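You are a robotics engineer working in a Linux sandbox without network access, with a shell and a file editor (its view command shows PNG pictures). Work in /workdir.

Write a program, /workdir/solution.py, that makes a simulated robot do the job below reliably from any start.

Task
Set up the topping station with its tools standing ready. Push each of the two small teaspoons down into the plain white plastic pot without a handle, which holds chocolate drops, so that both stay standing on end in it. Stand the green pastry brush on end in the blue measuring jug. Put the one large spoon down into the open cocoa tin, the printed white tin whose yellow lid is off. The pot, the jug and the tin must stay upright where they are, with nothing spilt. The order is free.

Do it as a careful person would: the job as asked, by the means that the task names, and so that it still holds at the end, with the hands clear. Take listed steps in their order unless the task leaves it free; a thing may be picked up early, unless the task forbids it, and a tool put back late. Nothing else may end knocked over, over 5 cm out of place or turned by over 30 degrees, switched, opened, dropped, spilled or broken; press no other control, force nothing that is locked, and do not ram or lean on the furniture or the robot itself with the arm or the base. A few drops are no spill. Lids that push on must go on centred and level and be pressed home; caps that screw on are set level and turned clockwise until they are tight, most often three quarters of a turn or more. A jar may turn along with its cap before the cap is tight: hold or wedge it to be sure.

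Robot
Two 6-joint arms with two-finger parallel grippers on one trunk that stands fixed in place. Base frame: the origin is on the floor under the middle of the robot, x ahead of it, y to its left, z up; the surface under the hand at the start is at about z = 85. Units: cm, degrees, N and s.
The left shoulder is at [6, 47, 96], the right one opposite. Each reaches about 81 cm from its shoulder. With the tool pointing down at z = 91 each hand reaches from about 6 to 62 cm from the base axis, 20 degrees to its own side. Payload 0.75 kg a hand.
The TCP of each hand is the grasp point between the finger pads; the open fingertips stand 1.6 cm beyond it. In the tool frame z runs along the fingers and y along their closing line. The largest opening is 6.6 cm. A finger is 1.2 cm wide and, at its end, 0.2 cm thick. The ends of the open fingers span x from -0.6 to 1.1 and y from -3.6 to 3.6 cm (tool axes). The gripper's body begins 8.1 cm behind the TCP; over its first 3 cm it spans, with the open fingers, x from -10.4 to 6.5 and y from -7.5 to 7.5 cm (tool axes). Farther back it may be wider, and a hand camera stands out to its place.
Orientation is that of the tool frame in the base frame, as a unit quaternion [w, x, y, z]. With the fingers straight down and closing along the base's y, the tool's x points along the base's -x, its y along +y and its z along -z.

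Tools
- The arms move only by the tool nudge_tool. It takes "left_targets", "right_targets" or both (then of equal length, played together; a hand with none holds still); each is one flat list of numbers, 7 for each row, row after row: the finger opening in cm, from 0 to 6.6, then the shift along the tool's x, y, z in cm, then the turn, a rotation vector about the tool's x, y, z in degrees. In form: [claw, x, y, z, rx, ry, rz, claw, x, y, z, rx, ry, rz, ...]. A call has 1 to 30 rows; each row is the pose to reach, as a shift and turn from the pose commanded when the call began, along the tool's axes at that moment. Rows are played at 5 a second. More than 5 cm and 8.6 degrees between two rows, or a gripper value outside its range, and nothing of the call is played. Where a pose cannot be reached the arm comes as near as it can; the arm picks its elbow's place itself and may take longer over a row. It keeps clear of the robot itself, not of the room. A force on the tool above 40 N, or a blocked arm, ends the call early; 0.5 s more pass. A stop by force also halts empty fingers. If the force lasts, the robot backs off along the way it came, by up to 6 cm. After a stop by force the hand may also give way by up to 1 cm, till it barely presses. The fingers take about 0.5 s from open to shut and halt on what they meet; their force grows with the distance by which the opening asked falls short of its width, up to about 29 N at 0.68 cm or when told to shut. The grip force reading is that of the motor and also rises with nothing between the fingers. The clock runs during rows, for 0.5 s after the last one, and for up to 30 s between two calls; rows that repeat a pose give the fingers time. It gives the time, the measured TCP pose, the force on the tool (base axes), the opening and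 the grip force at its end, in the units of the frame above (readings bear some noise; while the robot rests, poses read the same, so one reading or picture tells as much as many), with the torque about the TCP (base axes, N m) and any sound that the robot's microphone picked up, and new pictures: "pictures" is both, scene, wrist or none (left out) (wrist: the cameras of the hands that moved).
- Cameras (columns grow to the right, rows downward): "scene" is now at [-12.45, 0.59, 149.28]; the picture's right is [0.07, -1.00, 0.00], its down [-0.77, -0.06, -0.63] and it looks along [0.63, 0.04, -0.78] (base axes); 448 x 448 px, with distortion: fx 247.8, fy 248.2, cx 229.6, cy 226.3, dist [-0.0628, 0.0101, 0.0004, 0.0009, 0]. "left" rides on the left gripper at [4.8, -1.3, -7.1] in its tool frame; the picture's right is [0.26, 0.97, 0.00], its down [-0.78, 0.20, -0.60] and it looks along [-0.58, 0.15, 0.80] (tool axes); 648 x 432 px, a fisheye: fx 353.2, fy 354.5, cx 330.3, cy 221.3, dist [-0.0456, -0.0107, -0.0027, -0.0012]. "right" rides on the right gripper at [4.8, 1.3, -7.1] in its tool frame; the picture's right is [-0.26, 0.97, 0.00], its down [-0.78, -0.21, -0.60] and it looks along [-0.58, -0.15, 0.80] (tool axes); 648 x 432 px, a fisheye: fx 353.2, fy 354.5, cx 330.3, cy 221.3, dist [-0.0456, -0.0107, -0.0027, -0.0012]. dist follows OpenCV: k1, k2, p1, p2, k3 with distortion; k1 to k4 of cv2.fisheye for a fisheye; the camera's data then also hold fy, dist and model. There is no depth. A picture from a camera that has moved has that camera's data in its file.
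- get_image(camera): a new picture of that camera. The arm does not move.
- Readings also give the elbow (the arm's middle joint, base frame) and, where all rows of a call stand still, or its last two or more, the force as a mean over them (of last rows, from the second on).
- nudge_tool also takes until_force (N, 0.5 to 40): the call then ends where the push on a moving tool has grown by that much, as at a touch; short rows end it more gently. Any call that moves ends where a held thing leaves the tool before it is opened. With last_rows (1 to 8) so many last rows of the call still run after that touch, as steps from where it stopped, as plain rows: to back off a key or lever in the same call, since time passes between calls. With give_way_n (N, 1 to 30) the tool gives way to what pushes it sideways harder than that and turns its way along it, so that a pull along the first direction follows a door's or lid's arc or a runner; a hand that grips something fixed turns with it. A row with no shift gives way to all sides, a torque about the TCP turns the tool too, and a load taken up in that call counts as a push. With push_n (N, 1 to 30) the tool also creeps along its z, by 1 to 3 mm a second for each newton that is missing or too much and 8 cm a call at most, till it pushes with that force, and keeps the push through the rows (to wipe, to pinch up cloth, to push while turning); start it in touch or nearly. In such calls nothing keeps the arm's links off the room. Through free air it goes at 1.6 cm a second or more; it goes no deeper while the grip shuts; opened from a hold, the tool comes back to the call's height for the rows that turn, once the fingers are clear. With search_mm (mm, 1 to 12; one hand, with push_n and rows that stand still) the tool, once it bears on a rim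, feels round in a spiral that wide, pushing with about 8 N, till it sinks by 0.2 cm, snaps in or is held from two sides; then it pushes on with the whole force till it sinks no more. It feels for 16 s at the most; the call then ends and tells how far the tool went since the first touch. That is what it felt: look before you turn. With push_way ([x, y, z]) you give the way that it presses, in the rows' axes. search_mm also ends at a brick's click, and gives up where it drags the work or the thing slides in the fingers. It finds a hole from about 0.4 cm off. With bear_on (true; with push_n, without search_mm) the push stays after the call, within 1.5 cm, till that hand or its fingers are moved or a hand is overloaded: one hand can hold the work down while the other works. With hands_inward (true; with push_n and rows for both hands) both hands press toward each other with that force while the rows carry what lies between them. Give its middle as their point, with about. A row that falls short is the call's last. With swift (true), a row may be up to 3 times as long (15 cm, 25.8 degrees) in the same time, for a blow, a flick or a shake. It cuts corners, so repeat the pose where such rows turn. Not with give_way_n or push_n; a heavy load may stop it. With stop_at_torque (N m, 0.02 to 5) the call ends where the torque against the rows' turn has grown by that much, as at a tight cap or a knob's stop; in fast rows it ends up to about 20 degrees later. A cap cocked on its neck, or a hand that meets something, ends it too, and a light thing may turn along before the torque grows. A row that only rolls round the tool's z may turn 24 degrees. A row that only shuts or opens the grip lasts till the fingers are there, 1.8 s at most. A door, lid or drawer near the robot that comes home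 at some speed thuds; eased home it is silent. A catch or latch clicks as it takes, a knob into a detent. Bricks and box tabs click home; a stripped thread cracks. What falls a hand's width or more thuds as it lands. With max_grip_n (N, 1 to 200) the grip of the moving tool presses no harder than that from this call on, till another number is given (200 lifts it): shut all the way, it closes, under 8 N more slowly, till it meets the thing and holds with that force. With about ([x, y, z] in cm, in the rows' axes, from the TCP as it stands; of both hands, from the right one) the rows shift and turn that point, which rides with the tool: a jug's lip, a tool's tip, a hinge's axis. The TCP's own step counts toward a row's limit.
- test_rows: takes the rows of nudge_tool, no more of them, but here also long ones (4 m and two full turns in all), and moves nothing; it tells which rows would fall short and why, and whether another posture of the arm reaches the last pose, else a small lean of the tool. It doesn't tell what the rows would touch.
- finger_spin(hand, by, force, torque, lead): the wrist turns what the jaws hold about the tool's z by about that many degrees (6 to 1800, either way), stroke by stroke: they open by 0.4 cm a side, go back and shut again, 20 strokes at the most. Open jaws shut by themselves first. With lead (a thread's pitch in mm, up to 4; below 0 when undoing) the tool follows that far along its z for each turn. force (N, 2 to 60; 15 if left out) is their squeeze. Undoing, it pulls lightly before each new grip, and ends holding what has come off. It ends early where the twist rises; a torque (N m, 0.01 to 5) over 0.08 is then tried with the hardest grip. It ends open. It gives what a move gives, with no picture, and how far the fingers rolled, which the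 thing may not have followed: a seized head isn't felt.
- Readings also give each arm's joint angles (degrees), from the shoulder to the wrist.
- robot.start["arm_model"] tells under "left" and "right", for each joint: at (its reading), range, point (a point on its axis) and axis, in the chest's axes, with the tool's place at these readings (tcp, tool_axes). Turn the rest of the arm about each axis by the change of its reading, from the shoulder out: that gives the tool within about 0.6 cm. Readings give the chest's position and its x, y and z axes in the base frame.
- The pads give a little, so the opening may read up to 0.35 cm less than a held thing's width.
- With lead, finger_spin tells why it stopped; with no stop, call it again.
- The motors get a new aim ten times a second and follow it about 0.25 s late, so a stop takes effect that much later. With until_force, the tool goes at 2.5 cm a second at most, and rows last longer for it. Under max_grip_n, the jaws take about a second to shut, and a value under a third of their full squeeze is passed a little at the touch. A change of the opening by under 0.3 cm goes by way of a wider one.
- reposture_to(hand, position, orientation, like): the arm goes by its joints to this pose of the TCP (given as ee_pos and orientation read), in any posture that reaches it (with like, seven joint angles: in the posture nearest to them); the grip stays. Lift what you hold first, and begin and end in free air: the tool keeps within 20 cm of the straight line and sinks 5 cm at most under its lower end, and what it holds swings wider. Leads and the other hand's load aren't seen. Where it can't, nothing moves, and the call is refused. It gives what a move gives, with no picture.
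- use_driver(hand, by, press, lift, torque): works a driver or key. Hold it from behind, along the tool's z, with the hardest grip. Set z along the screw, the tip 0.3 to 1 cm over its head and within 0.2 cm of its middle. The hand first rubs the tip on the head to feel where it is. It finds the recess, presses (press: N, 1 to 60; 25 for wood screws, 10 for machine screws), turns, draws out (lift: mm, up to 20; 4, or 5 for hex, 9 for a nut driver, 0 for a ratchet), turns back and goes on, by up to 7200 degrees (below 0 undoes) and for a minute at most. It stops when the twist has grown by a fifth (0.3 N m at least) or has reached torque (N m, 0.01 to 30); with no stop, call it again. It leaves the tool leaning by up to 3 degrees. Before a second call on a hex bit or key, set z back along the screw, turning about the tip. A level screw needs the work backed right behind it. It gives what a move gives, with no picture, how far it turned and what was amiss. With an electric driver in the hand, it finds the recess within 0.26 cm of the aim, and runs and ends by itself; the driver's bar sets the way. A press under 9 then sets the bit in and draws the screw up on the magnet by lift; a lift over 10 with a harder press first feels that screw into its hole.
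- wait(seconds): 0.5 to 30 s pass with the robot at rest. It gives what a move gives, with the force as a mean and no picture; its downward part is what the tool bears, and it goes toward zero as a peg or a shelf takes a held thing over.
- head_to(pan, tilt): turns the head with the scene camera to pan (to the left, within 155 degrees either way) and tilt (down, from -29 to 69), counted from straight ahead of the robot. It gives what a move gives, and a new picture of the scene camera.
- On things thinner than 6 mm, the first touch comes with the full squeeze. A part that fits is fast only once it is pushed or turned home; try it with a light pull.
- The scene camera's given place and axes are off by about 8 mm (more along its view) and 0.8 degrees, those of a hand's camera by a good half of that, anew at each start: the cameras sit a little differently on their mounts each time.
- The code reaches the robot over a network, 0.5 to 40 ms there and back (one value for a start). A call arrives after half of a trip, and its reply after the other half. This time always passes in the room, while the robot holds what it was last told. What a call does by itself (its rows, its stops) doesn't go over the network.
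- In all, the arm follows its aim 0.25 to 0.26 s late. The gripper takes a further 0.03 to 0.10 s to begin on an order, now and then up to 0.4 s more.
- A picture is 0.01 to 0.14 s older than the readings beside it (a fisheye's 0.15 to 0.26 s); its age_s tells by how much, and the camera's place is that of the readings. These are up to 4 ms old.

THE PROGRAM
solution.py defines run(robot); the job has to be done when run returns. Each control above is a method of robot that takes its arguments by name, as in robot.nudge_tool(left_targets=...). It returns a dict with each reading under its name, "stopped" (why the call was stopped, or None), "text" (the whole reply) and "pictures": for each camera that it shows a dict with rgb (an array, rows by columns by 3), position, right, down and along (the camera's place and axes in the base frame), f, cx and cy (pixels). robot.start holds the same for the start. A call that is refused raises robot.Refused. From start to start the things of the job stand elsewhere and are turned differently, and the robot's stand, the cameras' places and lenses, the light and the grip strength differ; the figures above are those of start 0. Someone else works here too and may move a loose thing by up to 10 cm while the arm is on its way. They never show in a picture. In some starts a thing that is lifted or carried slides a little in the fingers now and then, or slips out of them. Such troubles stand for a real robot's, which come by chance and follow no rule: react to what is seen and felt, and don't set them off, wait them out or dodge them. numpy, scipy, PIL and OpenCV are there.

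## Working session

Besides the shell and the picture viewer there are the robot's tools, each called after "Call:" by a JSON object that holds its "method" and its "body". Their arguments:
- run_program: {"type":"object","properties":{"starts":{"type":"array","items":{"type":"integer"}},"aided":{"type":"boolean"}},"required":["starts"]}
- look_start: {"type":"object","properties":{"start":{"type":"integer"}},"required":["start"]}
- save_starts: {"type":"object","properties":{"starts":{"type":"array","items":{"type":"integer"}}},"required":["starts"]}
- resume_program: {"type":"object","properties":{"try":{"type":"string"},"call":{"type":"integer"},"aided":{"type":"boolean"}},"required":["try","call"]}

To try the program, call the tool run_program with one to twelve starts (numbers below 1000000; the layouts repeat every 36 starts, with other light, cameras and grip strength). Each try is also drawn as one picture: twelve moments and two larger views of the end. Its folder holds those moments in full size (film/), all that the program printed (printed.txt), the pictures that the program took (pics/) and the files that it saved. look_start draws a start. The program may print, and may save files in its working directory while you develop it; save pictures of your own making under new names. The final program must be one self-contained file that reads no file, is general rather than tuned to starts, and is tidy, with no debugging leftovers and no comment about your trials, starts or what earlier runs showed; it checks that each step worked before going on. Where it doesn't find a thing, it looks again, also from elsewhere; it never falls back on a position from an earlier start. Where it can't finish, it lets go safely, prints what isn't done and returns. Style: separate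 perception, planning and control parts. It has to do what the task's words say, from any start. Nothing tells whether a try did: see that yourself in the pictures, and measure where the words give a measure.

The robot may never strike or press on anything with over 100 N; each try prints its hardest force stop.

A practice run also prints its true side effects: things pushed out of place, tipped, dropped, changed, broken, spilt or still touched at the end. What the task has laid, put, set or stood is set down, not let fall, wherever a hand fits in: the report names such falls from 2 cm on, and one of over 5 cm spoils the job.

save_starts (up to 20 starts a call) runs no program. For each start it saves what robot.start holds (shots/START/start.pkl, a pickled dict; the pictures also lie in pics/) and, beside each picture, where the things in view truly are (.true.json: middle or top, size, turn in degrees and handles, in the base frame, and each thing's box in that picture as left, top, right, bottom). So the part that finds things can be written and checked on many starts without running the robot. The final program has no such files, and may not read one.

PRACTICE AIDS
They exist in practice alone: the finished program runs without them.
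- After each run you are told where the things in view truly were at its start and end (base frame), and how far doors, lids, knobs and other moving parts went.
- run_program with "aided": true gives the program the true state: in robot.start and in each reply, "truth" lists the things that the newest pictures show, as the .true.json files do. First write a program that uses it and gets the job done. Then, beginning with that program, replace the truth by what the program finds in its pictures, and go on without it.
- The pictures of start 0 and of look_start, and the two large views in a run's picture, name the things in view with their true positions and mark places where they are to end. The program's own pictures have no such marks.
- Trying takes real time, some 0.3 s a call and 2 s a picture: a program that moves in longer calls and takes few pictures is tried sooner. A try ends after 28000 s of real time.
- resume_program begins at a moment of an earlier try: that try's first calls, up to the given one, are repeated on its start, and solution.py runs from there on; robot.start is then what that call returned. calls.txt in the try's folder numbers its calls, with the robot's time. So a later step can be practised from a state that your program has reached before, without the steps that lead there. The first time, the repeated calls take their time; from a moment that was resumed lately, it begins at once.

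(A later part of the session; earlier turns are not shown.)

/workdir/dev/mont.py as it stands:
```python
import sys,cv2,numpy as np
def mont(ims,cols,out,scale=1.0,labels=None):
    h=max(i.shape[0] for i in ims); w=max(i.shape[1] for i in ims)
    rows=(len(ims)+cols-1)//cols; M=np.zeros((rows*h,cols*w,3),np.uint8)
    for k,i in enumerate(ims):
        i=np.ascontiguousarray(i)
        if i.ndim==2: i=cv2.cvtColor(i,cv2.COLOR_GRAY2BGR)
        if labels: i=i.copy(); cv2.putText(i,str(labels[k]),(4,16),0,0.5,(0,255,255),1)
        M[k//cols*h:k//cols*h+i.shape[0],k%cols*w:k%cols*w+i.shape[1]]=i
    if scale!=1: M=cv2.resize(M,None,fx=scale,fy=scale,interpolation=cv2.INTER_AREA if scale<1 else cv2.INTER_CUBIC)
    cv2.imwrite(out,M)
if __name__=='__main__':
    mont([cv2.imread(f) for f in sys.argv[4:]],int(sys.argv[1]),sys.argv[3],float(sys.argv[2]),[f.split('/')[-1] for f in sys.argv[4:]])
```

```bash
cd /workdir; cat src/40_job.py; cat dev/logger.py dev/tools.py dev/build.sh
```

```text
# ======================================================================================
# Control: the two arms at the table
# ======================================================================================

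PARKED = np.array([0, -45, 105, 0, 110, 0.0])
HEAD_TILT = 44


class Station:
    """The robot at the table: moves the arms past the things and keeps track of these."""

    def __init__(self, robot):
        self.link = Link(robot)
        self.arms = {hand: Arm(self.link, hand) for hand in HANDS}
        self.table = Table()
        self.scene = None       # the scene camera's view with both arms parked

    def other(self, arm):
        return next(other for other in self.arms.values() if other is not arm)

    def room(self, arm):
        return Room(self.table.columns(), self.other(arm).balls())

    def travel(self, arm, goal):
        """Takes an arm to joint angles, around whatever is in the way."""
        path = plan_path(arm.kinematics, self.room(arm), arm.carried(), arm.q, goal)
        if path is None:
            raise Trouble(f"the {arm.hand} arm finds no free way")
        arm.follow(path, 2.5 if arm.load else 3.5)

    def travel_to(self, arm, pose):
        q, ease = arm.kinematics.solve(pose)
        if ease < -0.1:
            raise Trouble(f"the {arm.hand} hand does not reach there")
        self.travel(arm, q)

    def park(self, arm):
        if np.abs(arm.q - PARKED).max() > 8:
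            self.travel(arm, PARKED)
        if arm.claw < FULL_OPENING:
            arm.grip(FULL_OPENING)

    def park_both(self):
        first, second = sorted(self.arms.values(), key=lambda arm: -arm.tool.p[2])
        try:
            self.park(first)
        finally:
            self.park(second)
        self.park(first)

    def scene_view(self):
        """A picture of the scene camera with the arms masked."""
        view = View(self.link.picture("scene"), 2)
        view.pose = view.pose.shifted(self.table.shift)
        for arm in self.arms.values():
            view.hide_balls(*body_balls(arm.kinematics, arm.q, finger_balls(arm.opening)), 1.5)
        return view

    def view_of(self, arm, points, distances, elevations, liking, room=None):
        """Takes a hand's camera to where it sees the points, and gives its view."""
        q = plan_view(arm.kinematics, room or self.room(arm), arm.sight, points, distances, elevations, liking)
        if q is None:
            raise Trouble(f"the {arm.hand} hand finds no place to look from")
        self.travel(arm, q)
        view = arm.view()
        view.hide_balls(*self.other(arm).balls(), 1.0)
        return view

    def survey(self, kinds):
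        """Parks the arms and finds the vessels and the lying utensils with the scene camera."""
        self.park_both()
        self.scene = self.scene_view()
        if self.table.edge is None:
            self.table.edge = find_front_edge(self.scene)
        self.table.note_vessels(self.scene)
        self.table.lying = self.table.utensils_in(self.scene, kinds, table_area((15, 84), (-62, 62), 0.5))

    def other_views(self):
        """Views from elsewhere: with the head turned, then with the hands over the table."""
        for pan in (25, -25, 0):
            self.link.call("head_to", pan=pan, tilt=HEAD_TILT)
            yield self.scene_view()
        for x, y in itertools.product((36, 58), (10, -12, 32, -36)):
            arm = self.arms["left" if y > 0 else "right"]
            self.park(self.other(arm))
            yield self.view_of(arm, area_around((x, y), 9, 9), (34, 42), (45, 60, 75), lambda q, eyes: 0)

    def search(self, kind, futile):
        """Looks from elsewhere until a utensil of that kind and its vessel are found."""
        views = self.other_views()
        for view in views:
            if kind.vessel not in self.table.vessels:
                self.table.note_vessels(view)
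            for one in self.table.utensils_in(view, [kind], table_area((15, 84), (-62, 62), 0.5)):
                if not any(overlap(one, known) and known.kind is one.kind for known in self.table.lying):
                    self.table.lying.append(one)
            if kind.vessel in self.table.vessels and self.table.candidate(kind, futile):
                break
        self.link.call("head_to", pan=0, tilt=HEAD_TILT)
        self.park_both()


# ======================================================================================
# Control: taking utensils up and laying them down
# ======================================================================================

def inspect(station, arm, utensil, grasp):
    """What a hand's camera finds at and around the place of a lying utensil, the surest first."""
    over = arm.kinematics.solve((utensil.pose @ grasp).shifted(UP * HOVER))[0]
    view = station.view_of(arm, utensil.spine(), (27, 33), (55, 70, 85),
                           lambda q, eyes: norm((q - over) * [2, 1, 1, 0.7, 1, 0.5]) / 25)
    found = station.table.utensils_in(view, [utensil.kind], area_around(utensil.middle, 16, 0.4))
    return [one for one in found if one.score > 0.25]


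def find_handle(arm, utensil, hold, reach):
    seen = refit_handle(arm.view(), utensil, hold, reach)
    if seen.score < 0.2:
        raise Trouble(f"the {utensil.kind.name} is no longer under the hand")
    return seen


def take(station, arm, utensil, grasp):
    """Sets the fingertips on the table on both sides of a handle, grips it and lifts it."""
    kind, hold = utensil.kind, grasp.point((0, 0, FINGERTIP_Z))[0]
    station.travel_to(arm, (utensil.pose @ grasp).shifted(UP * HOVER))
    utensil = find_handle(arm, utensil, hold, 3.6)
    arm.slide_to((utensil.pose @ grasp).shifted(UP * (HOVER - 1.5)))
    arm.grip(NARROW_OPENING)
    for _ in range(4):
        arm.slide_to((utensil.pose @ grasp).shifted(UP * 1.6))
        if not arm.press(-UP, 4.5):
            raise Trouble("the fingers do not find the table")
        touched = utensil.pose.shifted(UP * np.clip(arm.fingertip_height() - utensil.pose.p[2], -2, 0.8))
        utensil = find_handle(arm, Utensil(kind, touched), hold, 1.8)
        miss = (utensil.pose.inverse() @ arm.tool).p - grasp.p
        if abs(miss[0]) < 0.2 * hold and abs(miss[1]) < 0.7 and miss[2] < 0.2:
            break
        arm.rise(1.6)
    else:
        raise Trouble(f"the fingers do not get around the {kind.name}")
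    arm.grip(0)
    arm.grasp = grasp.shifted([miss[0], 0, 0])
    arm.load = Utensil(kind, arm.grasp.inverse())
    arm.check_load()
    arm.rise(LIFT)
    arm.check_load()
    if arm.opening < kind.half_width(hold) + kind.thickness / 2 and kind is not BRUSH:
        centre, R = kind.spine(hold), turn((90, 0, 0))
        arm.load.pose = arm.load.pose @ Pose(centre - R @ centre, R)


def lay(station, arm, pose):
    """Lays the held utensil on the table."""
    tool = pose @ arm.grasp
    station.travel_to(arm, tool.shifted(UP * HOVER))
    arm.slide_to(tool.shifted(UP * 2.0))
    arm.press(-UP, 4.5)
    arm.let_go()
    arm.rise(LIFT)


def put_back(station, arm):
    """Lays the held utensil on the nearest bare place."""
    poses = station.table.bare_poses(arm.load.kind)
    costs = lying_costs(arm.kinematics, station.room(arm), arm.grasp, poses) + norm(poses.p - arm.tool.p) / 30
    if not np.isfinite(costs).any():
        raise Trouble(f"there is no place to lay the {arm.load.kind.name}")
    lay(station, arm, poses[np.argmin(costs)])


# ======================================================================================
# Control: standing a utensil in its vessel
# ======================================================================================

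class Insertion:
    """One hand stands its utensil in the vessel; the other hand's camera and the scene camera watch."""

    def __init__(self, station, arm):
        self.station, self.arm, self.watcher = station, arm, station.other(arm)
        self.kind = arm.load.kind
        self.vessel = station.table.vessels[self.kind.vessel]
        self.over = UP * (self.vessel.kind.height + OVER_RIM)
        self.before = None

    def carry_out(self):
        arm = self.arm
        tool = self.standing_tool()
        self.set_watch(tool)
        self.station.travel_to(arm, tool.shifted(self.over))
        for _ in range(5):
            arm.check_load()
            self.measure()
            tool = self.standing_tool(arm.tool)
            miss = norm(arm.tool.point(arm.load.tip) - tool.point(arm.load.tip) - self.over)
            arm.slide_to(tool.shifted(self.over))
            if miss < 0.9:
                return self.lower(tool)
        raise Trouble(f"the {self.kind.name} does not get over the {self.vessel.kind.name}")

    def standing_tool(self, near=None):
        """The tool's pose with the held utensil on the vessel's floor."""
        arm, station = self.arm, self.station
        room = Room(station.table.columns(self.vessel), self.watcher.balls())
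        pose, cost = plan_stand(arm.kinematics, room, arm.load, self.vessel, station.scene.pose.p, near)
        if not np.isfinite(cost):
            raise Trouble(f"the {self.kind.name} cannot be stood up as it is held")
        return pose @ arm.load.pose.inverse()

    def set_watch(self, tool):
        """Brings the other hand's camera to where it sees the vessel and the place over it."""
        arm, station = self.arm, self.station
        coming = Utensil(self.kind, (tool @ arm.load.pose).shifted(self.over))
        arrived = arm.kinematics.solve(tool.shifted(self.over))[0]
        centres, radii = body_balls(arm.kinematics, np.linspace(arm.q, arrived, 3), finger_balls(1.0))
        room = Room(station.table.columns(self.vessel), (np.concatenate(centres), np.tile(radii, 3)), self.vessel)
        scene_ray = coming.tip - station.scene.pose.p

        def liking(q, eyes):
            crossing = 90 - np.abs(90 - angle_between(coming.tip - eyes, scene_ray))
            return 2 * strain((crossing - 15) / 50)

        points = np.concatenate([vessel_body(self.vessel)[1::4], [self.vessel.foot] * 3, coming.spine()[3:]])
        self.before = station.view_of(self.watcher, points, (34, 42, 50, 60), (15, 27, 39, 51), liking, room)

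    def watch_view(self):
        view = self.watcher.view()
        if align_view(view, self.vessel, 7) < 0.25:
            raise Trouble(f"the {self.vessel.kind.name} is not seen from the side")
        return view

    def measure(self):
        """Measures the held utensil against the vessel, and corrects the grip and the vessel's place by it."""
        arm, table = self.arm, self.station.table
        scene = self.station.scene_view()
        if table.note_vessels(scene):
            raise Moved("a vessel was moved")
        scene.pose = scene.pose.shifted(self.vessel.foot - table.vessels[self.vessel.kind].foot)
        guess = Utensil(self.kind, arm.tool @ arm.load.pose)
        seen, scores = fit_held([(self.watch_view(), self.before), (scene, self.station.scene)], guess)
        if scores[0] < 0.25:
            raise Trouble(f"the {self.kind.name} is not seen in the hand")
        offset = seen.at(self.kind.hold) - guess.at(self.kind.hold)
        arm.load = Utensil(self.kind, arm.tool.inverse() @ seen.pose.shifted(-offset))
        self.vessel = replace(self.vessel, foot=self.vessel.foot - offset)

    def lower(self, tool):
        """Takes the utensil down to the vessel's floor and lets go. Tells whether it is then seen standing."""
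        arm = self.arm
        if arm.press(-UP, OVER_RIM + 2, lag=0.9, step=1.0):
            raise Trouble(f"the {self.kind.name} has met the rim")
        arm.slide_to(tool.shifted(UP * 2.0), step=0.8)
        arm.press(-UP, 4.0, lag=0.7)
        if arm.tool.p[2] > tool.p[2] + 2:
            raise Trouble(f"the {self.kind.name} does not go down")
        placed = Utensil(self.kind, arm.tool @ arm.load.pose)
        arm.let_go()
        known = self.station.table.vessels[self.vessel.kind]
        known.holds += (replace(placed, pose=placed.pose.shifted(-self.vessel.foot)),)
        arm.rise(LIFT)
        view = self.watch_view()
        view.hide_balls(*arm.balls(), 1.0)
        return fit_standing(view, self.before, self.vessel, placed).score > 0.2


# ======================================================================================
# The job
# ======================================================================================

class Job:
    ROUNDS = 22

    def __init__(self, robot):
        self.station = Station(robot)
        self.table = self.station.table
        self.todo = [TEASPOON, TEASPOON, SPOON, BRUSH]
        self.failed = {kind: [] for kind in self.todo}      # the plans that did not work
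        self.setbacks = dict.fromkeys(self.todo, 0)
        self.futile = []                                    # places where a hand's camera found nothing
        self.unsure = []

    def carry_out(self):
        station = self.station
        station.link.call("head_to", pan=0, tilt=HEAD_TILT)
        for _ in range(self.ROUNDS):
            if not self.todo:
                break
            kind = min(self.todo, key=lambda kind: self.setbacks[kind] // 2)
            try:
                station.survey((TEASPOON, SPOON, BRUSH))
                self.advance(kind)
            except Trouble as trouble:
                print(f"{kind.name}: {trouble}")
                self.setbacks[kind] += 1
                self.clear_hands()
        self.finish()

    def plan(self, utensil):
        station, kind = self.station, utensil.kind
        plan = plan_pick({hand: arm.kinematics for hand, arm in station.arms.items()},
                         {hand: Room(self.table.columns(), body_balls(station.other(arm).kinematics, PARKED, FINGER_BALLS))
                          for hand, arm in station.arms.items()},
                         utensil, self.table.vessels[kind.vessel], station.scene.pose.p,
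                         self.table.bare_poses(kind, utensil), self.failed[kind])
        if plan is None:
            raise Trouble("no hand gets at it")
        return plan

    def locate(self, kind):
        """A utensil of that kind, seen by the camera of the hand that is to take it, and the plan for it."""
        station, table = self.station, self.table
        if kind.vessel not in table.vessels or not table.candidate(kind, self.futile):
            station.search(kind, self.futile)
        utensil = table.candidate(kind, self.futile)
        if kind.vessel not in table.vessels or not utensil:
            self.futile = []
            raise Trouble("it or its vessel is not found")
        for _ in range(3):
            plan = self.plan(utensil)
            arm = station.arms[plan.hand]
            station.park(station.other(arm))
            found = [one for one in inspect(station, arm, utensil, plan.grasp) if one.kind is kind]
            if not found:
                self.futile.append(utensil)
                raise Trouble("it is not where it seemed to be")
            seen = min(found, key=lambda one: norm(one.middle - utensil.middle))
            if norm(seen.middle - utensil.middle) < 5 and abs(wrapped(seen.yaw - utensil.yaw)) < 10:
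                table.lying.remove(utensil)
                table.correct(seen.middle - utensil.middle)
                return seen, plan
            table.lying = [seen] + [one for one in table.lying if one is not utensil and not overlap(one, seen)]
            utensil = seen
        raise Trouble("it does not lie still")

    def advance(self, kind):
        """Gets one utensil into its vessel, or to a place from where that can be done."""
        utensil, plan = self.locate(kind)
        arm = self.station.arms[plan.hand]
        self.failed[kind].append(plan)
        take(self.station, arm, utensil, plan.grasp)
        if plan.relay:
            lay(self.station, arm, plan.relay)
            self.failed[kind] = []
            return
        for _ in range(3):
            try:
                if not Insertion(self.station, arm).carry_out():
                    self.unsure.append(kind)
                self.todo.remove(kind)
                self.failed[kind] = []
                return
            except Moved:
                arm.rise(4)
        raise Trouble("the vessels do not stand still")

    def clear_hands(self):
        """Lifts the hands away from the things, and lays down what they hold."""
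        for arm in sorted(self.station.arms.values(), key=lambda arm: arm.load is not None):
            try:
                if arm.load:
                    arm.check_load()
                    arm.rise(max(TABLE + 19 - arm.tool.point(arm.load.tip)[2], 1))
                    put_back(self.station, arm)
                else:
                    arm.rise(max(TABLE + 19 - arm.tool.p[2], 1))
                    self.station.park(arm)
            except Trouble as trouble:
                print(f"clearing the {arm.hand} hand: {trouble}")

    def finish(self):
        try:
            self.station.park_both()
        except Trouble as trouble:
            print(f"parking the arms: {trouble}")
        for kind in self.todo:
            print(f"Not done: a {kind.name} is not in the {kind.vessel.name}.")
        for kind in self.unsure:
            print(f"Not confirmed: a {kind.name} was let go in the {kind.vessel.name}, but not seen standing.")
        if not self.todo and not self.unsure:
            print("The topping station is set up.")


def run(robot):
    Job(robot).carry_out()


import pickle as _pk, traceback as _tb, time as _time
np.set_printoptions(precision=1,suppress=True,linewidth=200)
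def freeze(x):
    if isinstance(x,View): return ('@View',{k:freeze(v) for k,v in x.__dict__.items() if k in('pose','focal','centre','dist','fisheye','blur')},cv2.imencode('.png',x.free)[1],x.src,x.zoom)
    if isinstance(x,(VesselKind,UtensilKind)): return ('@Kind',x.name)
    if isinstance(x,(Pose,Vessel,Utensil,Table,Plan,Room)): return ('@Obj',type(x).__name__,{k:freeze(v) for k,v in x.__dict__.items()})
    if isinstance(x,dict): return ('@Dict',[(freeze(k),freeze(v)) for k,v in x.items()])
    if isinstance(x,(list,tuple)): return type(x)(freeze(v) for v in x)
    if isinstance(x,np.ndarray): return x.copy()
    if isinstance(x,(int,float,str,bool,type(None),np.generic)): return x
    return None
_vinit=View.__init__
def _vi(s,picture,zoom=1): _vinit(s,picture,zoom); s.src=picture; s.zoom=zoom
View.__init__=_vi
class Logged:
    def __init__(s,robot): s.robot=robot; s.start=robot.start; s.Refused=robot.Refused; s.log=[('start',{},robot.start)]; s.notes=[]; s.lines=[]; s.truth=None
    def __getattr__(s,n):
        def f(**k):
            r=getattr(s.robot,n)(**k); s.log.append((n,k,{a:b for a,b in r.items()})); s.truth=r.get('truth',s.truth) if r.get('pictures') else s.truth; return r
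        return f
    def save(s): _pk.dump(dict(log=s.log,notes=s.notes),open('log.pkl','wb')); open('trace.txt','w').write('\n'.join(s.lines)+'\n')
_run=run
def run(robot):
    R=Logged(robot)
    def say(t): R.lines.append(f'[{len(R.log)-1}] {t}')
    def spy(owner,name,show,keep=True):
        f=getattr(owner,name) if owner else globals()[name]
        def g(*a,**k):
            pre=freeze(a) if keep else None; r=f(*a,**k)
            if keep: R.notes.append((name,len(R.log)-1,pre,freeze(r),R.truth))
            t=show(r,*a,**k)
            if t: say(t)
            return r
        setattr(owner,name,g) if owner else globals().__setitem__(name,g)
    def tr(names): return ' '.join(f"{t['name'][:9]}{t['centre']}t{t['tilt']}" for t in R.truth or () if t['name'] in names and t['centre'][2]>87)
    def rel(kind):
        T=R.truth or (); v=[t for t in T if t['name'].endswith(kind.vessel.name)]; u=[t for t in T if t['name'].split()[-1]==kind.name and t['centre'][2]>88]
        if not(v and u): return None,None
        u=max(u,key=lambda t:t['centre'][2]); foot=np.array([*v[0]['centre'][:2],85])-(1.5*heading(v[0]['yaw']) if kind is BRUSH else 0)
        return np.array(u['centre'])-foot,u['tilt']
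    spy(None,'refit_handle',lambda r,v,g,p,reach: f"   handle {r.score:.2f} {r.at(p)-g.at(p)} {wrapped(r.yaw-g.yaw):.0f} z{g.pose.p[2]:.1f}")
    spy(None,'align_view',lambda r,v,ves,reach: f"   align {r:.2f}")
    spy(None,'fit_held',lambda r,pairs,g: f"   held {r[1][0]:.2f} {r[1][1]:.2f} off {r[0].at(2)-g.at(2)} rot {rotvec_of(r[0].pose.R@g.pose.R.T)[:2]}")
    def meas(r,s):
        t,tilt=rel(s.kind); u=Utensil(s.kind,s.arm.tool@s.arm.load.pose); m=u.pose.point([s.kind.length/2,0,0.5*s.kind.height(s.kind.head)+0.1])-s.vessel.foot
        return f"   belief {m} tilt {90-angle_between(u.pose.R[:,0],-UP):.0f}"+(f" ERR {m-t} true tilt {tilt}" if t is not None else '')
    spy(Insertion,'measure',meas,False)
    spy(None,'fit_standing',lambda r,v,b,ves,g: f"   standing {r.score:.2f} tilt {90-angle_between(r.pose.R[:,0],-UP):.0f} placed {g.middle-ves.foot} true {rel(g.kind)}")
    spy(Table,'utensils_in',lambda r,s,v,k,a: ('   wrist ' if v.fisheye else ' scene ')+' '.join(f'{u.kind.name[0]}{u.score:.2f}({u.middle[0]:.0f},{u.middle[1]:.0f},{u.yaw:.0f})' for u in r[:6]))
    spy(Table,'note_vessels',lambda r,s,v: (' MOVED ' if r else ' vessels ')+' '.join(f'{k.name}{x.score:.2f}{x.foot[:2]}' for k,x in s.vessels.items()) if r or len(R.log)<8 else None)
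    spy(Job,'plan',lambda p,s,u: f" plan {u.kind.name} {p.hand} side {np.sign(p.grasp.R[0,0]):.0f} tilt {np.degrees(np.arcsin(p.grasp.R[0,2])):.0f} cost {p.cost:.1f} {'RELAY' if p.relay else ''}",False)
    spy(None,'plan_stand',lambda r,*a: f"   stand cost {r[1]:.1f}" if len(a)>5 and a[5] is None else None,False)
    spy(None,'take',lambda r,st,arm,u,g: f"  taken {arm.opening} hold {arm.grasp.point((0,0,1.6))[0]:.1f}",False)
    _ti=Trouble.__init__
    def ti(s,*a): _ti(s,*a); say('TROUBLE '+str(a))
    Trouble.__init__=ti
    try: _run(R)
    except Exception: print(_tb.format_exc()[-900:])
    finally: R.save()
import sys,pickle,json,time; sys.path.insert(0,'/workdir/dev')
from sol import *
from mont import mont
np.set_printoptions(precision=2,suppress=True,linewidth=200)
def draw_pts(im,view,P,col=(0,0,255),r=0):
    for u,v in view.project(np.asarray(P).reshape(-1,3)):
        if abs(u)<3000 and abs(v)<3000: cv2.circle(im,(int(round(u)),int(round(v))),r,col,-1)
def bgr(view,gamma=0.75,mask=False):
    im=(255*(view.rgb[...,::-1]/255.)**gamma).astype(np.uint8)
    if mask: im[view.free==0]=(im[view.free==0]*0.6+[60,0,60]).astype(np.uint8)
    return np.ascontiguousarray(im)
def draw_ut(im,view,u,col=(0,0,255),r=0): draw_pts(im,view,u.pose.points(flat_outline(u.kind)[0]),col,r)
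def draw_ves(im,view,v,col=(0,0,255),r=0):
    ray=view.pose.p-v.foot; P,_=vessel_outline(v.kind,norm(ray[:2]),90-angle_between(ray,UP)); draw_pts(im,view,vessel_frames(view,v.foot).points(P),col,r)
def truth_things(T):
    U=[];V={}
    for t in T:
        c=np.array(t['centre'],float); n=t['name']
        k={'teaspoon':TEASPOON,'spoon':SPOON,'pastry brush':BRUSH}.get(n)
        if k and not (k is BRUSH and c[0]>54):
            R=turn_z(t['yaw']); U.append(Utensil(k,Pose(np.array([*c[:2],85])-R[:,0]*k.length/2,R)))
        k={'cocoa tin':TIN,'chocolate drop pot':POT,'measuring jug':JUG}.get(n)
        if k: V[k]=Vessel(k,np.array([*c[:2],85])-(1.5*heading(t['yaw']) if k is JUG else 0),handle_bearings=(t['yaw'],) if k is JUG else ())
    return U,V
def shot(s):
    st=pickle.load(open(f'/workdir/shots/{s}/start.pkl','rb')); T={}
    for c in('scene','left','right'):
        for t in json.load(open(f'/workdir/shots/{s}/pics/000_{c}.true.json'))['things']: T[(t['name'],tuple(t['centre']))]=t
    return st,*truth_things(T.values())
def tool_of(r,h):
    q=r[h+'_orientation']; return Pose(np.array(r[h+'_ee_pos']),Rotation.from_quat([*q[1:],q[0]]).as_matrix())
import sol as _sol, glob
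def thaw(x):
    if isinstance(x,tuple) and x and isinstance(x[0],str) and x[0][:1]=='@':
        if x[0]=='@Kind': return {k.name:k for k in (POT,TIN,JUG,TEASPOON,SPOON,BRUSH)}[x[1]]
        if x[0]=='@Dict': return {thaw(k):thaw(v) for k,v in x[1]}
        if x[0]=='@View':
            v=View(x[3],x[4]); v.__dict__.update({k:thaw(a) for k,a in x[1].items()}); v.free=cv2.imdecode(x[2],0); return v
        o=object.__new__(getattr(_sol,x[1])); o.__dict__.update({k:thaw(v) for k,v in x[2].items()}); return o
    if isinstance(x,(list,tuple)): return type(x)(thaw(v) for v in x)
    return x
def notes(run,name=None,at=None):
    for d in sorted(glob.glob(f'/workdir/runs/{run}')):
        try: L=pickle.load(open(d+'/log.pkl','rb'))
        except FileNotFoundError: continue
        for n,i,a,r,t in L['notes']:
            if (name is None or n==name) and (at is None or i in at): yield d.split('/')[-1]+f':{i}',thaw(a),thaw(r),t
def crop(im,view,P,w,h,z=1):
    c=view.project(np.asarray(P)).astype(int); x=int(np.clip(c[0]-w//2,0,im.shape[1]-w)); y=int(np.clip(c[1]-h//2,0,im.shape[0]-h))
    return cv2.resize(im[y:y+h,x:x+w],None,fx=z,fy=z,interpolation=cv2.INTER_CUBIC)
#!/bin/bash
# build.sh [extra dev file]
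cd /workdir; cat src/*.py $1 > solution.py; cat src/*.py > dev/sol.py
```

View /workdir/start0/pics/000_scene.png

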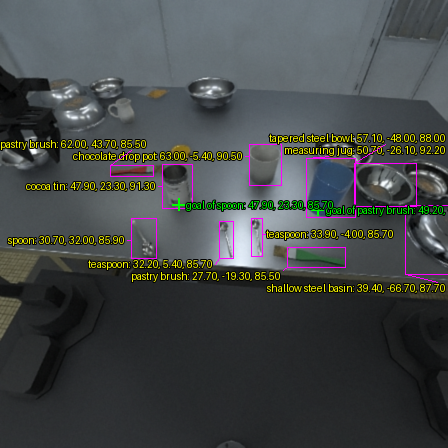

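```bash
cd /workdir; ls runs/010_start0 runs/010_start0/film | head -40; cut -c1-170 runs/010_start3/trace.txt | head -120
```

```text
runs/010_start0:
calls.txt
film
film.png
log.pkl
pics
printed.txt
solution.py
trace.txt

runs/010_start0/film:
00_0s.png
01_373s.png
02_577s.png
03_700s.png
04_782s.png
05_848s.png
06_862s.png
07_911s.png
08_1031s.png
09_1044s.png
10_1052s.png
11_1090s.png
[4]  vessels jug0.66[ 57.9 -35.4] tin0.53[43.4  0.9] pot0.53[ 68.7 -14.4]
[4]  scene t0.58(44,-19,173) t0.47(30,-13,-127) s0.42(27,15,-56) b0.37(32,-34,-174)
[4]  plan teaspoon right side 1 tilt 0 cost 6.0 RELAY
[6]    wrist t0.58(47,-22,174) t0.26(33,-17,-127)
[8]    handle 0.84 [-0.8  0.4  0. ] 2 z85.0
[19]    handle 0.84 [-0.2  0.5  0. ] 2 z84.9
[21]   taken 0.59 hold 5.6
[37]  scene t0.48(33,-15,-126) t0.45(43,-16,93) s0.38(30,12,-56) b0.36(35,-37,-175)
[37]  plan teaspoon right side 1 tilt -22 cost 7.0 RELAY
[39]    wrist t0.54(32,-15,-122) t0.19(42,-13,-72) t0.16(24,-20,-85)
[41]    handle 0.77 [-0.7 -0.1  0. ] 1 z85.0
[51]    handle 0.66 [-0.3  1.   0. ] -0 z84.7
[60]    handle 0.60 [0.3 0.4 0. ] 0 z84.7
[68]    handle 0.53 [ 0.1 -0.3  0. ] 2 z84.7
[76]    handle 0.63 [-0.3 -0.   0. ] -3 z84.7
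[77] TROUBLE ('the fingers do not get around the teaspoon',)
[82]  scene t0.46(32,-15,-127) t0.46(42,-16,93) s0.41(29,12,-56) b0.37(34,-37,-175)
[82]  plan teaspoon right side 1 tilt 0 cost 7.8 RELAY
[84]    wrist t0.57(32,-15,-122) t0.44(43,-15,102)
[86]    handle 0.78 [-0.6 -0.1  0. ] 1 z85.0
[97]    handle 0.75 [-0.3  0.6  0. ] 1 z84.8
[99]   taken 0.17 hold 6.1
[111] TROUBLE ('the right arm was stopped: stopped in row 1 (right hand): the force on the tool passed its limit at 40 N (the readings are from after the stop); the comma
[128]  scene t0.46(33,-16,-85) t0.44(43,-16,94) s0.38(29,12,-58) b0.37(34,-37,-174)
[128]  plan spoon left side -1 tilt 15 cost 0.5 
[130]    wrist s0.41(30,13,-57) s0.22(24,12,93)
[132]    handle 0.75 [-2.5  2.7  0. ] -3 z85.0
[142]    handle 0.59 [-1.2  1.   0. ] -0 z85.3
[152]    handle 0.54 [-0.6  0.8  0. ] 2 z85.3
[162]    handle 0.47 [-0.6  0.5  0. ] 0 z85.3
[171] TROUBLE ('the left arm was stopped: stopped in row 2 (left hand): the force on the tool passed its limit at 47 N (the readings are from after the stop); the command
[176]  scene t0.47(34,-15,-85) t0.45(43,-15,93) s0.40(30,13,-56) b0.39(35,-37,-174) t0.22(83,56,-74)
[176]  plan spoon left side -1 tilt 25 cost 0.7 
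[178]    wrist s0.37(30,13,-57) s0.28(24,-8,87) t0.24(24,32,-104) t0.20(24,6,91) t0.16(24,22,-99)
[180]    handle 0.69 [-1.3  0.7  0. ] -1 z85.0
[189]    handle 0.72 [-0.5 -0.   0. ] -1 z85.5
[190] TROUBLE ('the left arm was stopped: stopped in row 1 (left hand): the force on the tool passed its limit at 40 N (the readings are from after the stop); the command
[195]  scene t0.46(34,-16,-85) t0.45(43,-16,93) s0.39(32,13,-58) b0.38(35,-37,-174)
[195]  plan brush right side -1 tilt 5 cost 3.6 
[197]    wrist b0.58(34,-39,-169)
[197] TROUBLE ('the right hand does not reach there',)
[201]  scene t0.47(42,-17,93) t0.46(33,-18,-85) s0.40(31,11,-58) b0.37(34,-39,-173)
[201]  plan brush right side 1 tilt 0 cost 3.8 RELAY
[203]    wrist b0.40(33,-38,-170)
[205]    handle 0.57 [-0.   0.6  0. ] 2 z85.0
[214]    handle 0.30 [0.7 0.8 0. ] 1 z85.7
[216] TROUBLE ('the brush is not in the hand',)
[221]  scene t0.47(32,-17,-85) t0.46(42,-17,93) s0.39(31,12,-58) b0.37(34,-36,-174)
[221]  plan teaspoon right side -1 tilt 0 cost 5.7 RELAY
[223]    wrist t0.48(34,-16,-82)
[225]    handle 0.82 [-1.3  2.2  0. ] 2 z85.0
[236]    handle 0.71 [ 0.  -1.5  0. ] -2 z84.8
[246]    handle 0.78 [-0.3  0.6  0. ] -1 z84.7
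[248]   taken 0.53 hold 6.9
[263]  scene t0.47(36,-16,-65) t0.47(43,-16,93) b0.38(35,-35,-173) s0.36(32,13,-57) t0.22(83,55,-75)
[263]  plan teaspoon right side 1 tilt 21 cost 2.9 
[265]    wrist t0.62(35,-16,-61) t0.61(44,-15,99)
[267]    handle 0.80 [-0.2  0.8  0. ] 1 z85.0
[277]    handle 0.84 [-0.1  0.2  0. ] 0 z85.1
[279]   taken 0.82 hold 1.9
[279]    stand cost 2.8
[285]    align 0.72
[285]    held 0.41 0.59 off [ 1.2 -2.4 -0.6] rot [ 2.1 -0.1]
[285]    belief [ 0.3 -0.6 20.3] tilt 89 ERR [ 1.3 -0.1 -1.8] true tilt 88
[288]    align 0.71
[288]    held 0.42 0.52 off [ 1.8 -0.7 -1.3] rot [ 0.6 -0.3]
[288]    belief [ 0.5 -1.7 20.3] tilt 89 ERR [ 3.1 -0.8 -2.9] true tilt 87
[291]    align 0.68
[291]    held 0.38 0.66 off [ 0.7 -0.8 -0.6] rot [4.2 0. ]
[291]    belief [ 0.7 -2.3 20.8] tilt 86 ERR [ 3.8 -1.2 -3.5] true tilt 86
[314]    align 0.65
[314]    standing 0.24 tilt 65 placed [-0.1 -2.3  5.6] true (array([-0.1,  1.2,  6.9]), 51)
[319]  scene t0.45(43,-16,92) s0.37(32,13,-57) b0.36(35,-35,-175)
[319]  plan teaspoon right side 1 tilt 21 cost 3.0 
[321]    wrist t0.49(42,-17,99)
[323]    handle 0.75 [-1.4  1.3  0. ] -1 z85.0
[336]    handle 0.83 [-0.4  0.6  0. ] 1 z84.3
[346]    handle 0.79 [ 0.1 -0.2  0. ] -0 z84.3
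[348]   taken 0.8 hold 2.1
[348]    stand cost 2.7
[354]    align 0.73
[354]    held 0.35 0.55 off [-0.4 -2.   0.2] rot [ 0.8 -4.1]
[354]    belief [-1.1 -0.1 21.5] tilt 86 ERR [-0.1  0.6 -0.6] true tilt 97
[359]    align 0.73
[359]    held 0.33 0.59 off [ 1.7 -0.3  0.5] rot [2.3 9.7]
[359]    belief [-0.9  0.2 22.3] tilt 80 ERR [ 0.8  0.3 -0.1] true tilt 94
[362]    align 0.70
[362]    held 0.47 0.54 off [-1.4  1.4 -0.9] rot [-7.2 -7. ]
[362]    belief [-1.5  3.  20.6] tilt 79 ERR [ 0.1  1.1 -0.8] true tilt 94
[384]    align 0.72
[384]    standing 0.31 tilt 61 placed [-1.1  1.5  6.3] true (array([-0.3, -0.3,  7.4]), 96)
[388]  scene s0.38(31,12,-58) b0.38(35,-36,-173) s0.15(70,62,-11)
[388]  plan spoon left side -1 tilt 15 cost 0.5 
[390]    wrist s0.48(32,14,-59) s0.21(36,9,121) t0.18(24,15,100)
[392]    handle 0.82 [-0.8  0.1  0. ] -2 z85.0
[402]    handle 0.85 [-0.4 -0.   0. ] 1 z85.3
[404]   taken 0.11 hold 3.5
[404]    stand cost 3.2
[410]    align 0.70
[410]    held 0.71 0.74 off [ 1.5 -1.1  0.4] rot [ 3.9 10.1]
[410]    belief [-0.2 -0.4 25.8] tilt 79 ERR [-0.1 -0.1 -0.1] true tilt 100
[410] TROUBLE ('the spoon cannot be stood up as it is held',)
[426]  scene b0.36(35,-35,-173) s0.35(37,20,94) t0.20(83,56,-75)
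[426]  plan spoon left side 1 tilt -4 cost 1.2 
[428]    wrist s0.48(38,20,96)
[430]    handle 0.80 [-1.2  0.5  0. ] -0 z85.0
[441]    handle 0.76 [-0.5 -0.1  0. ] -1 z85.0
[443]   taken 1.08 hold 2.8
[443]    stand cost 0.8
[446] TROUBLE ('the left arm was stopped: stopped in row 5 (left hand): the held thing left the tool; the commanded pose is now the measured one',)
[448] TROUBLE ('the spoon is not in the hand',)
[451]  scene s0.42(41,17,112) b0.38(35,-34,-173) t0.22(83,56,-74)
[451]  plan brush right side -1 tilt -22 cost 4.1 RELAY
[453]    wrist b0.68(35,-37,-169)
[455]    handle 0.68 [-1.   1.2  0. ] 1 z85.0
[463]    handle 0.48 [-0.6  0.5  0. ] 0 z85.7
[472]    handle 0.59 [1.1 0.6 0. ] -1 z85.6
[480]    handle 0.51 [0.4 0.  0. ] -0 z85.7
[491]    handle 0.66 [0.2 0.2 0. ] 1 z85.1
[492] TROUBLE ('the fingers do not get around the brush',)
```

```bash
cd /workdir; head -30 runs/010_start3/calls.txt | cut -c1-160; tail -3 runs/010_start3/calls.txt | cut -c1-160; cat dev/t_log.py; python3 - <<'E'
import pickle,numpy as np
L=pickle.load(open('/workdir/runs/010_start3/log.pkl','rb'))['log']
print(L[20][2]['text'][:1500])
print(L[20][2].keys())
print(L[4][2]['truth'][:3] if 'truth' in L[4][2] else L[3][2].keys())
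E
```

```text
1 1.7 s head_to
2 4.4 s nudge_tool
3 6.8 s nudge_tool
4 6.8 s get_image
5 17.5 s nudge_tool
6 17.5 s get_image
7 22.2 s nudge_tool
8 22.2 s get_image
9 24.0 s nudge_tool
10 25.1 s nudge_tool
11 26.4 s nudge_tool
12 27.4 s nudge_tool
13 28.3 s nudge_tool
14 29.2 s nudge_tool
15 30.1 s nudge_tool
16 31.0 s nudge_tool
17 31.9 s nudge_tool
18 32.9 s nudge_tool
19 32.9 s get_image
20 34.3 s nudge_tool
21 36.8 s nudge_tool
22 40.8 s nudge_tool
23 42.3 s nudge_tool
24 43.4 s nudge_tool
25 44.5 s nudge_tool
26 45.5 s nudge_tool
27 46.4 s nudge_tool
28 47.3 s nudge_tool
29 48.2 s nudge_tool
30 49.1 s nudge_tool
843 1330.2 s nudge_tool
844 1331.7 s nudge_tool
845 1333.0 s nudge_tool
from tools import *
# t_log.py run hand from to
L=pickle.load(open(f'/workdir/runs/{sys.argv[1]}/log.pkl','rb'))['log']; h=sys.argv[2]
for i in range(int(sys.argv[3]),int(sys.argv[4])+1):
    n,k,r=L[i]
    if n=='nudge_tool': print(i,len(list(k.values())[0])//7,'claw',list(k.values())[0][0],r[h+'_ee_pos'],r[h+'_opening'],r[h+'_grasp_force'],r[h+'_force'],(r['stopped'] or '')[:50],r.get('sound',''))
clock: 34.3
left_ee_pos: [18.26, 46.95, 116.61]
left_orientation: [0.083, -0.003, 0.997, -0.002]
left_force: [1.9, -0.8, 1.9]
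left_mean force: [2.52, -0.85, 1.19]
left_torque: [0.04, -0.05, 0.1]
left_opening: 6.59
left_grasp_force: 0.0
left_joint angles: [-0.3, -45.1, 0.0, 105.3, 0.3, 110.3, 0.2]
left_elbow: [-11.1, 46.91, 121.4]
right_ee_pos: [47.64, -22.1, 86.4]
right_orientation: [0.003, 0.038, 0.999, 0.0]
right_force: [-7.6, -6.3, 14.0]
right_mean force: [-5.05, -5.13, 15.16]
right_torque: [-0.26, 0.38, -0.07]
right_opening: 0.59
right_grasp_force: 33.0
right_joint angles: [30.9, 31.9, 0.0, 81.5, -0.1, 66.4, 35.3]
right_elbow: [23.9, -36.2, 118.3]
right joints allow a turn about the tool's z of: [140.0, -210.0]
chest position: [-0.01, 0.0, 96.0]
chest axes: [[1.0, 0.0, 0.0003], [0.0, 1.0, 0.0], [-0.0003, 0.0, 1.0]]
head pan, tilt: [-0.1, 43.9]
dict_keys(['stopped', 'text', 'clock', 'left_ee_pos', 'left_orientation', 'left_force', 'left_mean force', 'left_torque', 'left_opening', 'left_grasp_force', 'left_joint angles', 'left_elbow', 'right_ee_pos', 'right_orientation', 'right_force', 'right_mean force', 'right_torque', 'right_opening', 'right_grasp_force', 'right_joint angles', 'right_elbow', "right joints allow a turn about the tool's z of", 'chest position', 'chest axes', 'head pan, tilt', 'truth', 'pictures'])
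[{'name': 'teaspoon', 'centre': [45.8, -21.1, 85.7], 'size': [14.0, 2.9, 1.4], 'yaw': 172.0, 'tilt': 0, 'foot_top_z': [85.0, 86.4], 'handles': [[47.7, -21.4, 85.7]]}, {'name': 'chocolate drop pot', 'centre': [71.1, -15.8, 90.5], 'size': [11.0, 10.7, 11.0], 'yaw': 75.0, 'tilt': 0, 'foot_top_z': [85.0, 96.0]}, {'name': 'teaspoon', 'centre': [31.0, -14.2, 85.7], 'size': [14.0, 2.9, 1.4], 'yaw': -127.0, 'tilt': 0, 'foot_top_z': [85.0, 86.4], 'handles': [[32.2, -12.7, 85.7]]}]
```

```bash
cd /workdir; python3 - <<'E'
import pickle,numpy as np,glob
for d in sorted(glob.glob('/workdir/runs/010_*')):
    L=pickle.load(open(d+'/log.pkl','rb'))['log']
    print(d)
    for h in('left','right'):
        cur=None
        for i,(n,k,r) in enumerate(L):
            t=k.get(h+'_targets')
            if t is None: continue
            if t[0]==0:
                if cur is None: cur=[i,[]]
                cur[1].append(f"{r[h+'_opening']:.2f}"+('!' if r.get('stopped') else ''))
            elif cur: 
                s=[x for j,x in enumerate(cur[1]) if j==0 or x!=cur[1][j-1]]
                print(' ',h,cur[0],len(cur[1]),' '.join(s)); cur=None
E
```

```text
/workdir/runs/010_start0
  left 73 3 2.92! 1.12
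  right 52 3 0.77 0.00! 0.00
  right 94 19 0.88
  right 165 27 0.81
  right 240 26 0.65 0.61
/workdir/runs/010_start27
  left 21 25 0.76 0.75 0.76 0.75 0.76 0.75
  left 94 27 0.76 0.12 0.11 0.12 0.11 0.12
  left 156 3 0.00
  left 177 18 1.07 0.17
  left 228 12 0.34 0.11 0.00! 0.00
  left 326 19 0.76 0.17
  left 377 18 0.77 0.13 0.12
  left 428 16 0.13
  left 478 4 1.11 0.11 0.00! 0.00
  left 501 31 0.80 0.79
  left 566 21 0.87 0.86 0.85
  left 675 17 0.84
  left 775 16 0.82
  left 817 12 0.72
  left 857 21 0.82
  left 921 16 0.82
  left 977 17 0.85 0.84 0.83
  left 1018 17 0.85 0.84
  right 262 24 2.05 2.04
/workdir/runs/010_start3
  left 190 3 2.28! 0.00
  left 403 13 1.04 0.11 0.10 0.08 0.10 0.08
  left 442 4 1.12 1.08 0.00! 0.00
  left 743 12 0.72
  left 774 15 1.12 1.10
  left 813 4 1.03 0.00! 0.00
  right 20 13 0.59
  right 98 13 0.19 0.17 0.00
  right 215 4 2.17 0.00
  right 247 12 0.53
  right 278 25 0.82 0.80 0.82
  right 347 27 0.80
  right 646 23 2.03 2.01
  right 839 5 0.40 0.00
/workdir/runs/010_start35
  left 75 25 0.81 0.78
  left 136 23 0.81
  left 186 4 2.52! 0.00! 0.00
  left 207 3 3.30! 1.17
  right 22 26 0.78 0.13
  right 229 28 2.00 1.95 1.98
```

```bash
cd /workdir/dev; python3 t_log.py 010_start3 right 9 23; echo; python3 t_log.py 010_start3 left 181 192; echo;  python3 t_log.py 010_start3 left 431 447; echo; python3 t_log.py 010_start3 left 803 816
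```

```text
9 4 claw 6.6 [47.4, -22.08, 90.73] 6.59 0.0 [17.8, 10.4, -0.2]  
10 2 claw 3.4 [47.38, -22.05, 90.75] 3.4 0.2 [9.3, 5.1, -3.2]  
11 4 claw 3.4 [47.5, -21.94, 88.1] 3.4 0.0 [3.4, 1.0, 5.5]  
12 2 claw 3.4 [47.49, -21.92, 87.76] 3.4 0.1 [3.6, 0.7, 5.8]  
13 2 claw 3.4 [47.5, -21.91, 87.39] 3.4 0.0 [2.7, 0.7, 5.4]  
14 2 claw 3.4 [47.48, -21.89, 87.01] 3.4 0.1 [3.9, 1.5, 5.3]  
15 2 claw 3.4 [47.41, -21.92, 86.64] 3.4 0.0 [-1.9, -1.3, 2.9]  
16 2 claw 3.4 [47.46, -21.89, 86.5] 3.42 0.6 [3.1, 0.8, 9.1]  
17 2 claw 3.4 [47.49, -21.88, 86.49] 3.46 1.8 [6.5, 2.9, 16.0]  
18 2 claw 3.4 [47.5, -21.87, 86.49] 3.48 2.7 [-1.7, -1.5, 19.1]  
20 2 claw 0.0 [47.64, -22.1, 86.4] 0.59 33.0 [-7.6, -6.3, 14.0]  
21 10 claw 0.0 [47.64, -21.97, 97.44] 0.59 32.8 [-0.6, -0.7, -8.1]  
22 17 claw 0.0 [42.47, -16.48, 92.32] 0.59 33.2 [15.1, 12.4, 0.0]  
23 5 claw 0.0 [42.15, -16.5, 88.24] 0.59 32.7 [3.2, 2.1, 5.6]  

181 4 claw 6.6 [24.96, 19.28, 90.84] 6.59 0.0 [9.1, -11.7, -0.5]  
182 2 claw 3.4 [24.92, 19.27, 90.84] 3.4 0.0 [6.9, -9.2, -2.6]  
183 4 claw 3.4 [25.16, 19.27, 88.5] 3.4 0.1 [0.5, -1.2, 8.6]  
184 2 claw 3.4 [25.18, 19.23, 88.09] 3.4 0.0 [0.3, -3.1, 8.6]  
185 2 claw 3.4 [25.22, 19.2, 87.82] 3.4 0.0 [0.7, -2.2, 7.9]  
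186 2 claw 3.4 [25.22, 19.24, 87.42] 3.4 0.2 [0.2, -2.7, 8.0]  
187 2 claw 3.4 [25.25, 19.26, 87.33] 3.38 0.0 [0.9, -2.2, 17.3]  
188 2 claw 3.4 [25.29, 19.26, 87.32] 3.36 0.0 [-6.1, 8.2, 31.0]  
190 2 claw 0.0 [25.58, 19.37, 87.42] 2.28 0.0 [-0.7, 3.7, -1.0] stopped in row 1 (left hand): the force on the too 
191 14 claw 0.0 [25.54, 19.43, 103.33] 0.0 26.2 [0.2, -1.1, -9.6]  
192 14 claw 0.0 [18.5, 47.06, 116.78] 0.0 25.6 [2.7, -1.9, -6.6]  

431 4 claw 6.6 [37.11, 13.58, 90.73] 6.59 0.1 [14.0, -14.8, -0.6]  
432 3 claw 6.6 [37.18, 13.83, 90.54] 6.59 0.0 [14.6, -14.9, -0.5]  
433 2 claw 3.4 [37.15, 13.92, 90.55] 3.4 0.0 [1.9, -3.2, -5.7]  
434 4 claw 3.4 [37.15, 13.73, 88.2] 3.4 0.1 [2.6, -2.9, 6.7]  
435 2 claw 3.4 [37.18, 13.7, 87.88] 3.4 0.1 [2.5, -3.3, 5.8]  
436 2 claw 3.4 [37.15, 13.71, 87.51] 3.4 0.0 [3.1, -1.6, 6.6]  
437 2 claw 3.4 [37.16, 13.68, 87.19] 3.4 0.1 [2.2, -2.7, 5.5]  
438 2 claw 3.4 [37.08, 13.75, 86.88] 3.4 0.0 [2.9, -3.4, 6.6]  
439 2 claw 3.4 [37.12, 13.76, 86.74] 3.36 0.1 [3.2, -2.8, 13.4]  
440 2 claw 3.4 [37.15, 13.76, 86.73] 3.33 0.1 [5.5, -3.8, 19.5]  
442 2 claw 0.0 [37.45, 13.73, 86.67] 1.12 32.6 [3.6, -2.3, 13.5]  
443 11 claw 0.0 [37.46, 13.73, 97.61] 1.08 32.9 [-1.2, 1.6, -9.8]  
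444 19 claw 6.6 [37.53, 13.69, 97.88] 1.08 32.9 [1.7, -3.4, -5.5]  
446 30 claw 0.0 [39.41, 16.11, 99.43] 0.0 24.2 [6.5, -4.8, 6.1] stopped in row 5 (left hand): the held thing left  
447 3 claw 6.6 [39.4, 16.12, 99.39] 0.0 24.3 [5.5, -4.1, 6.2]  

804 4 claw 6.6 [38.47, 9.13, 90.69] 6.59 0.1 [10.6, -16.8, -2.3]  
805 2 claw 3.4 [38.44, 9.1, 90.66] 3.4 0.1 [9.8, -17.1, -2.5]  
806 4 claw 3.4 [38.62, 9.31, 88.24] 3.4 0.1 [1.9, -3.3, 5.8]  
807 2 claw 3.4 [38.66, 9.37, 87.88] 3.4 0.1 [1.2, -4.4, 6.4]  
808 2 claw 3.4 [38.68, 9.36, 87.56] 3.4 0.0 [2.0, -3.2, 6.2]  
809 2 claw 3.4 [38.71, 9.35, 87.2] 3.4 0.1 [2.1, -2.6, 6.2]  
810 2 claw 3.4 [38.7, 9.35, 87.08] 3.36 0.1 [-0.5, -3.0, 10.5]  
811 2 claw 3.4 [38.7, 9.32, 87.06] 3.31 0.0 [-1.8, -1.5, 14.9]  
813 2 claw 0.0 [38.66, 8.99, 87.03] 1.03 32.6 [1.3, -6.5, 12.6]  
814 10 claw 0.0 [38.65, 9.35, 97.59] 1.03 32.8 [0.6, 0.3, -10.0]  
815 17 claw 6.6 [38.67, 9.28, 97.87] 1.03 32.8 [3.4, -3.5, -6.3]  
```

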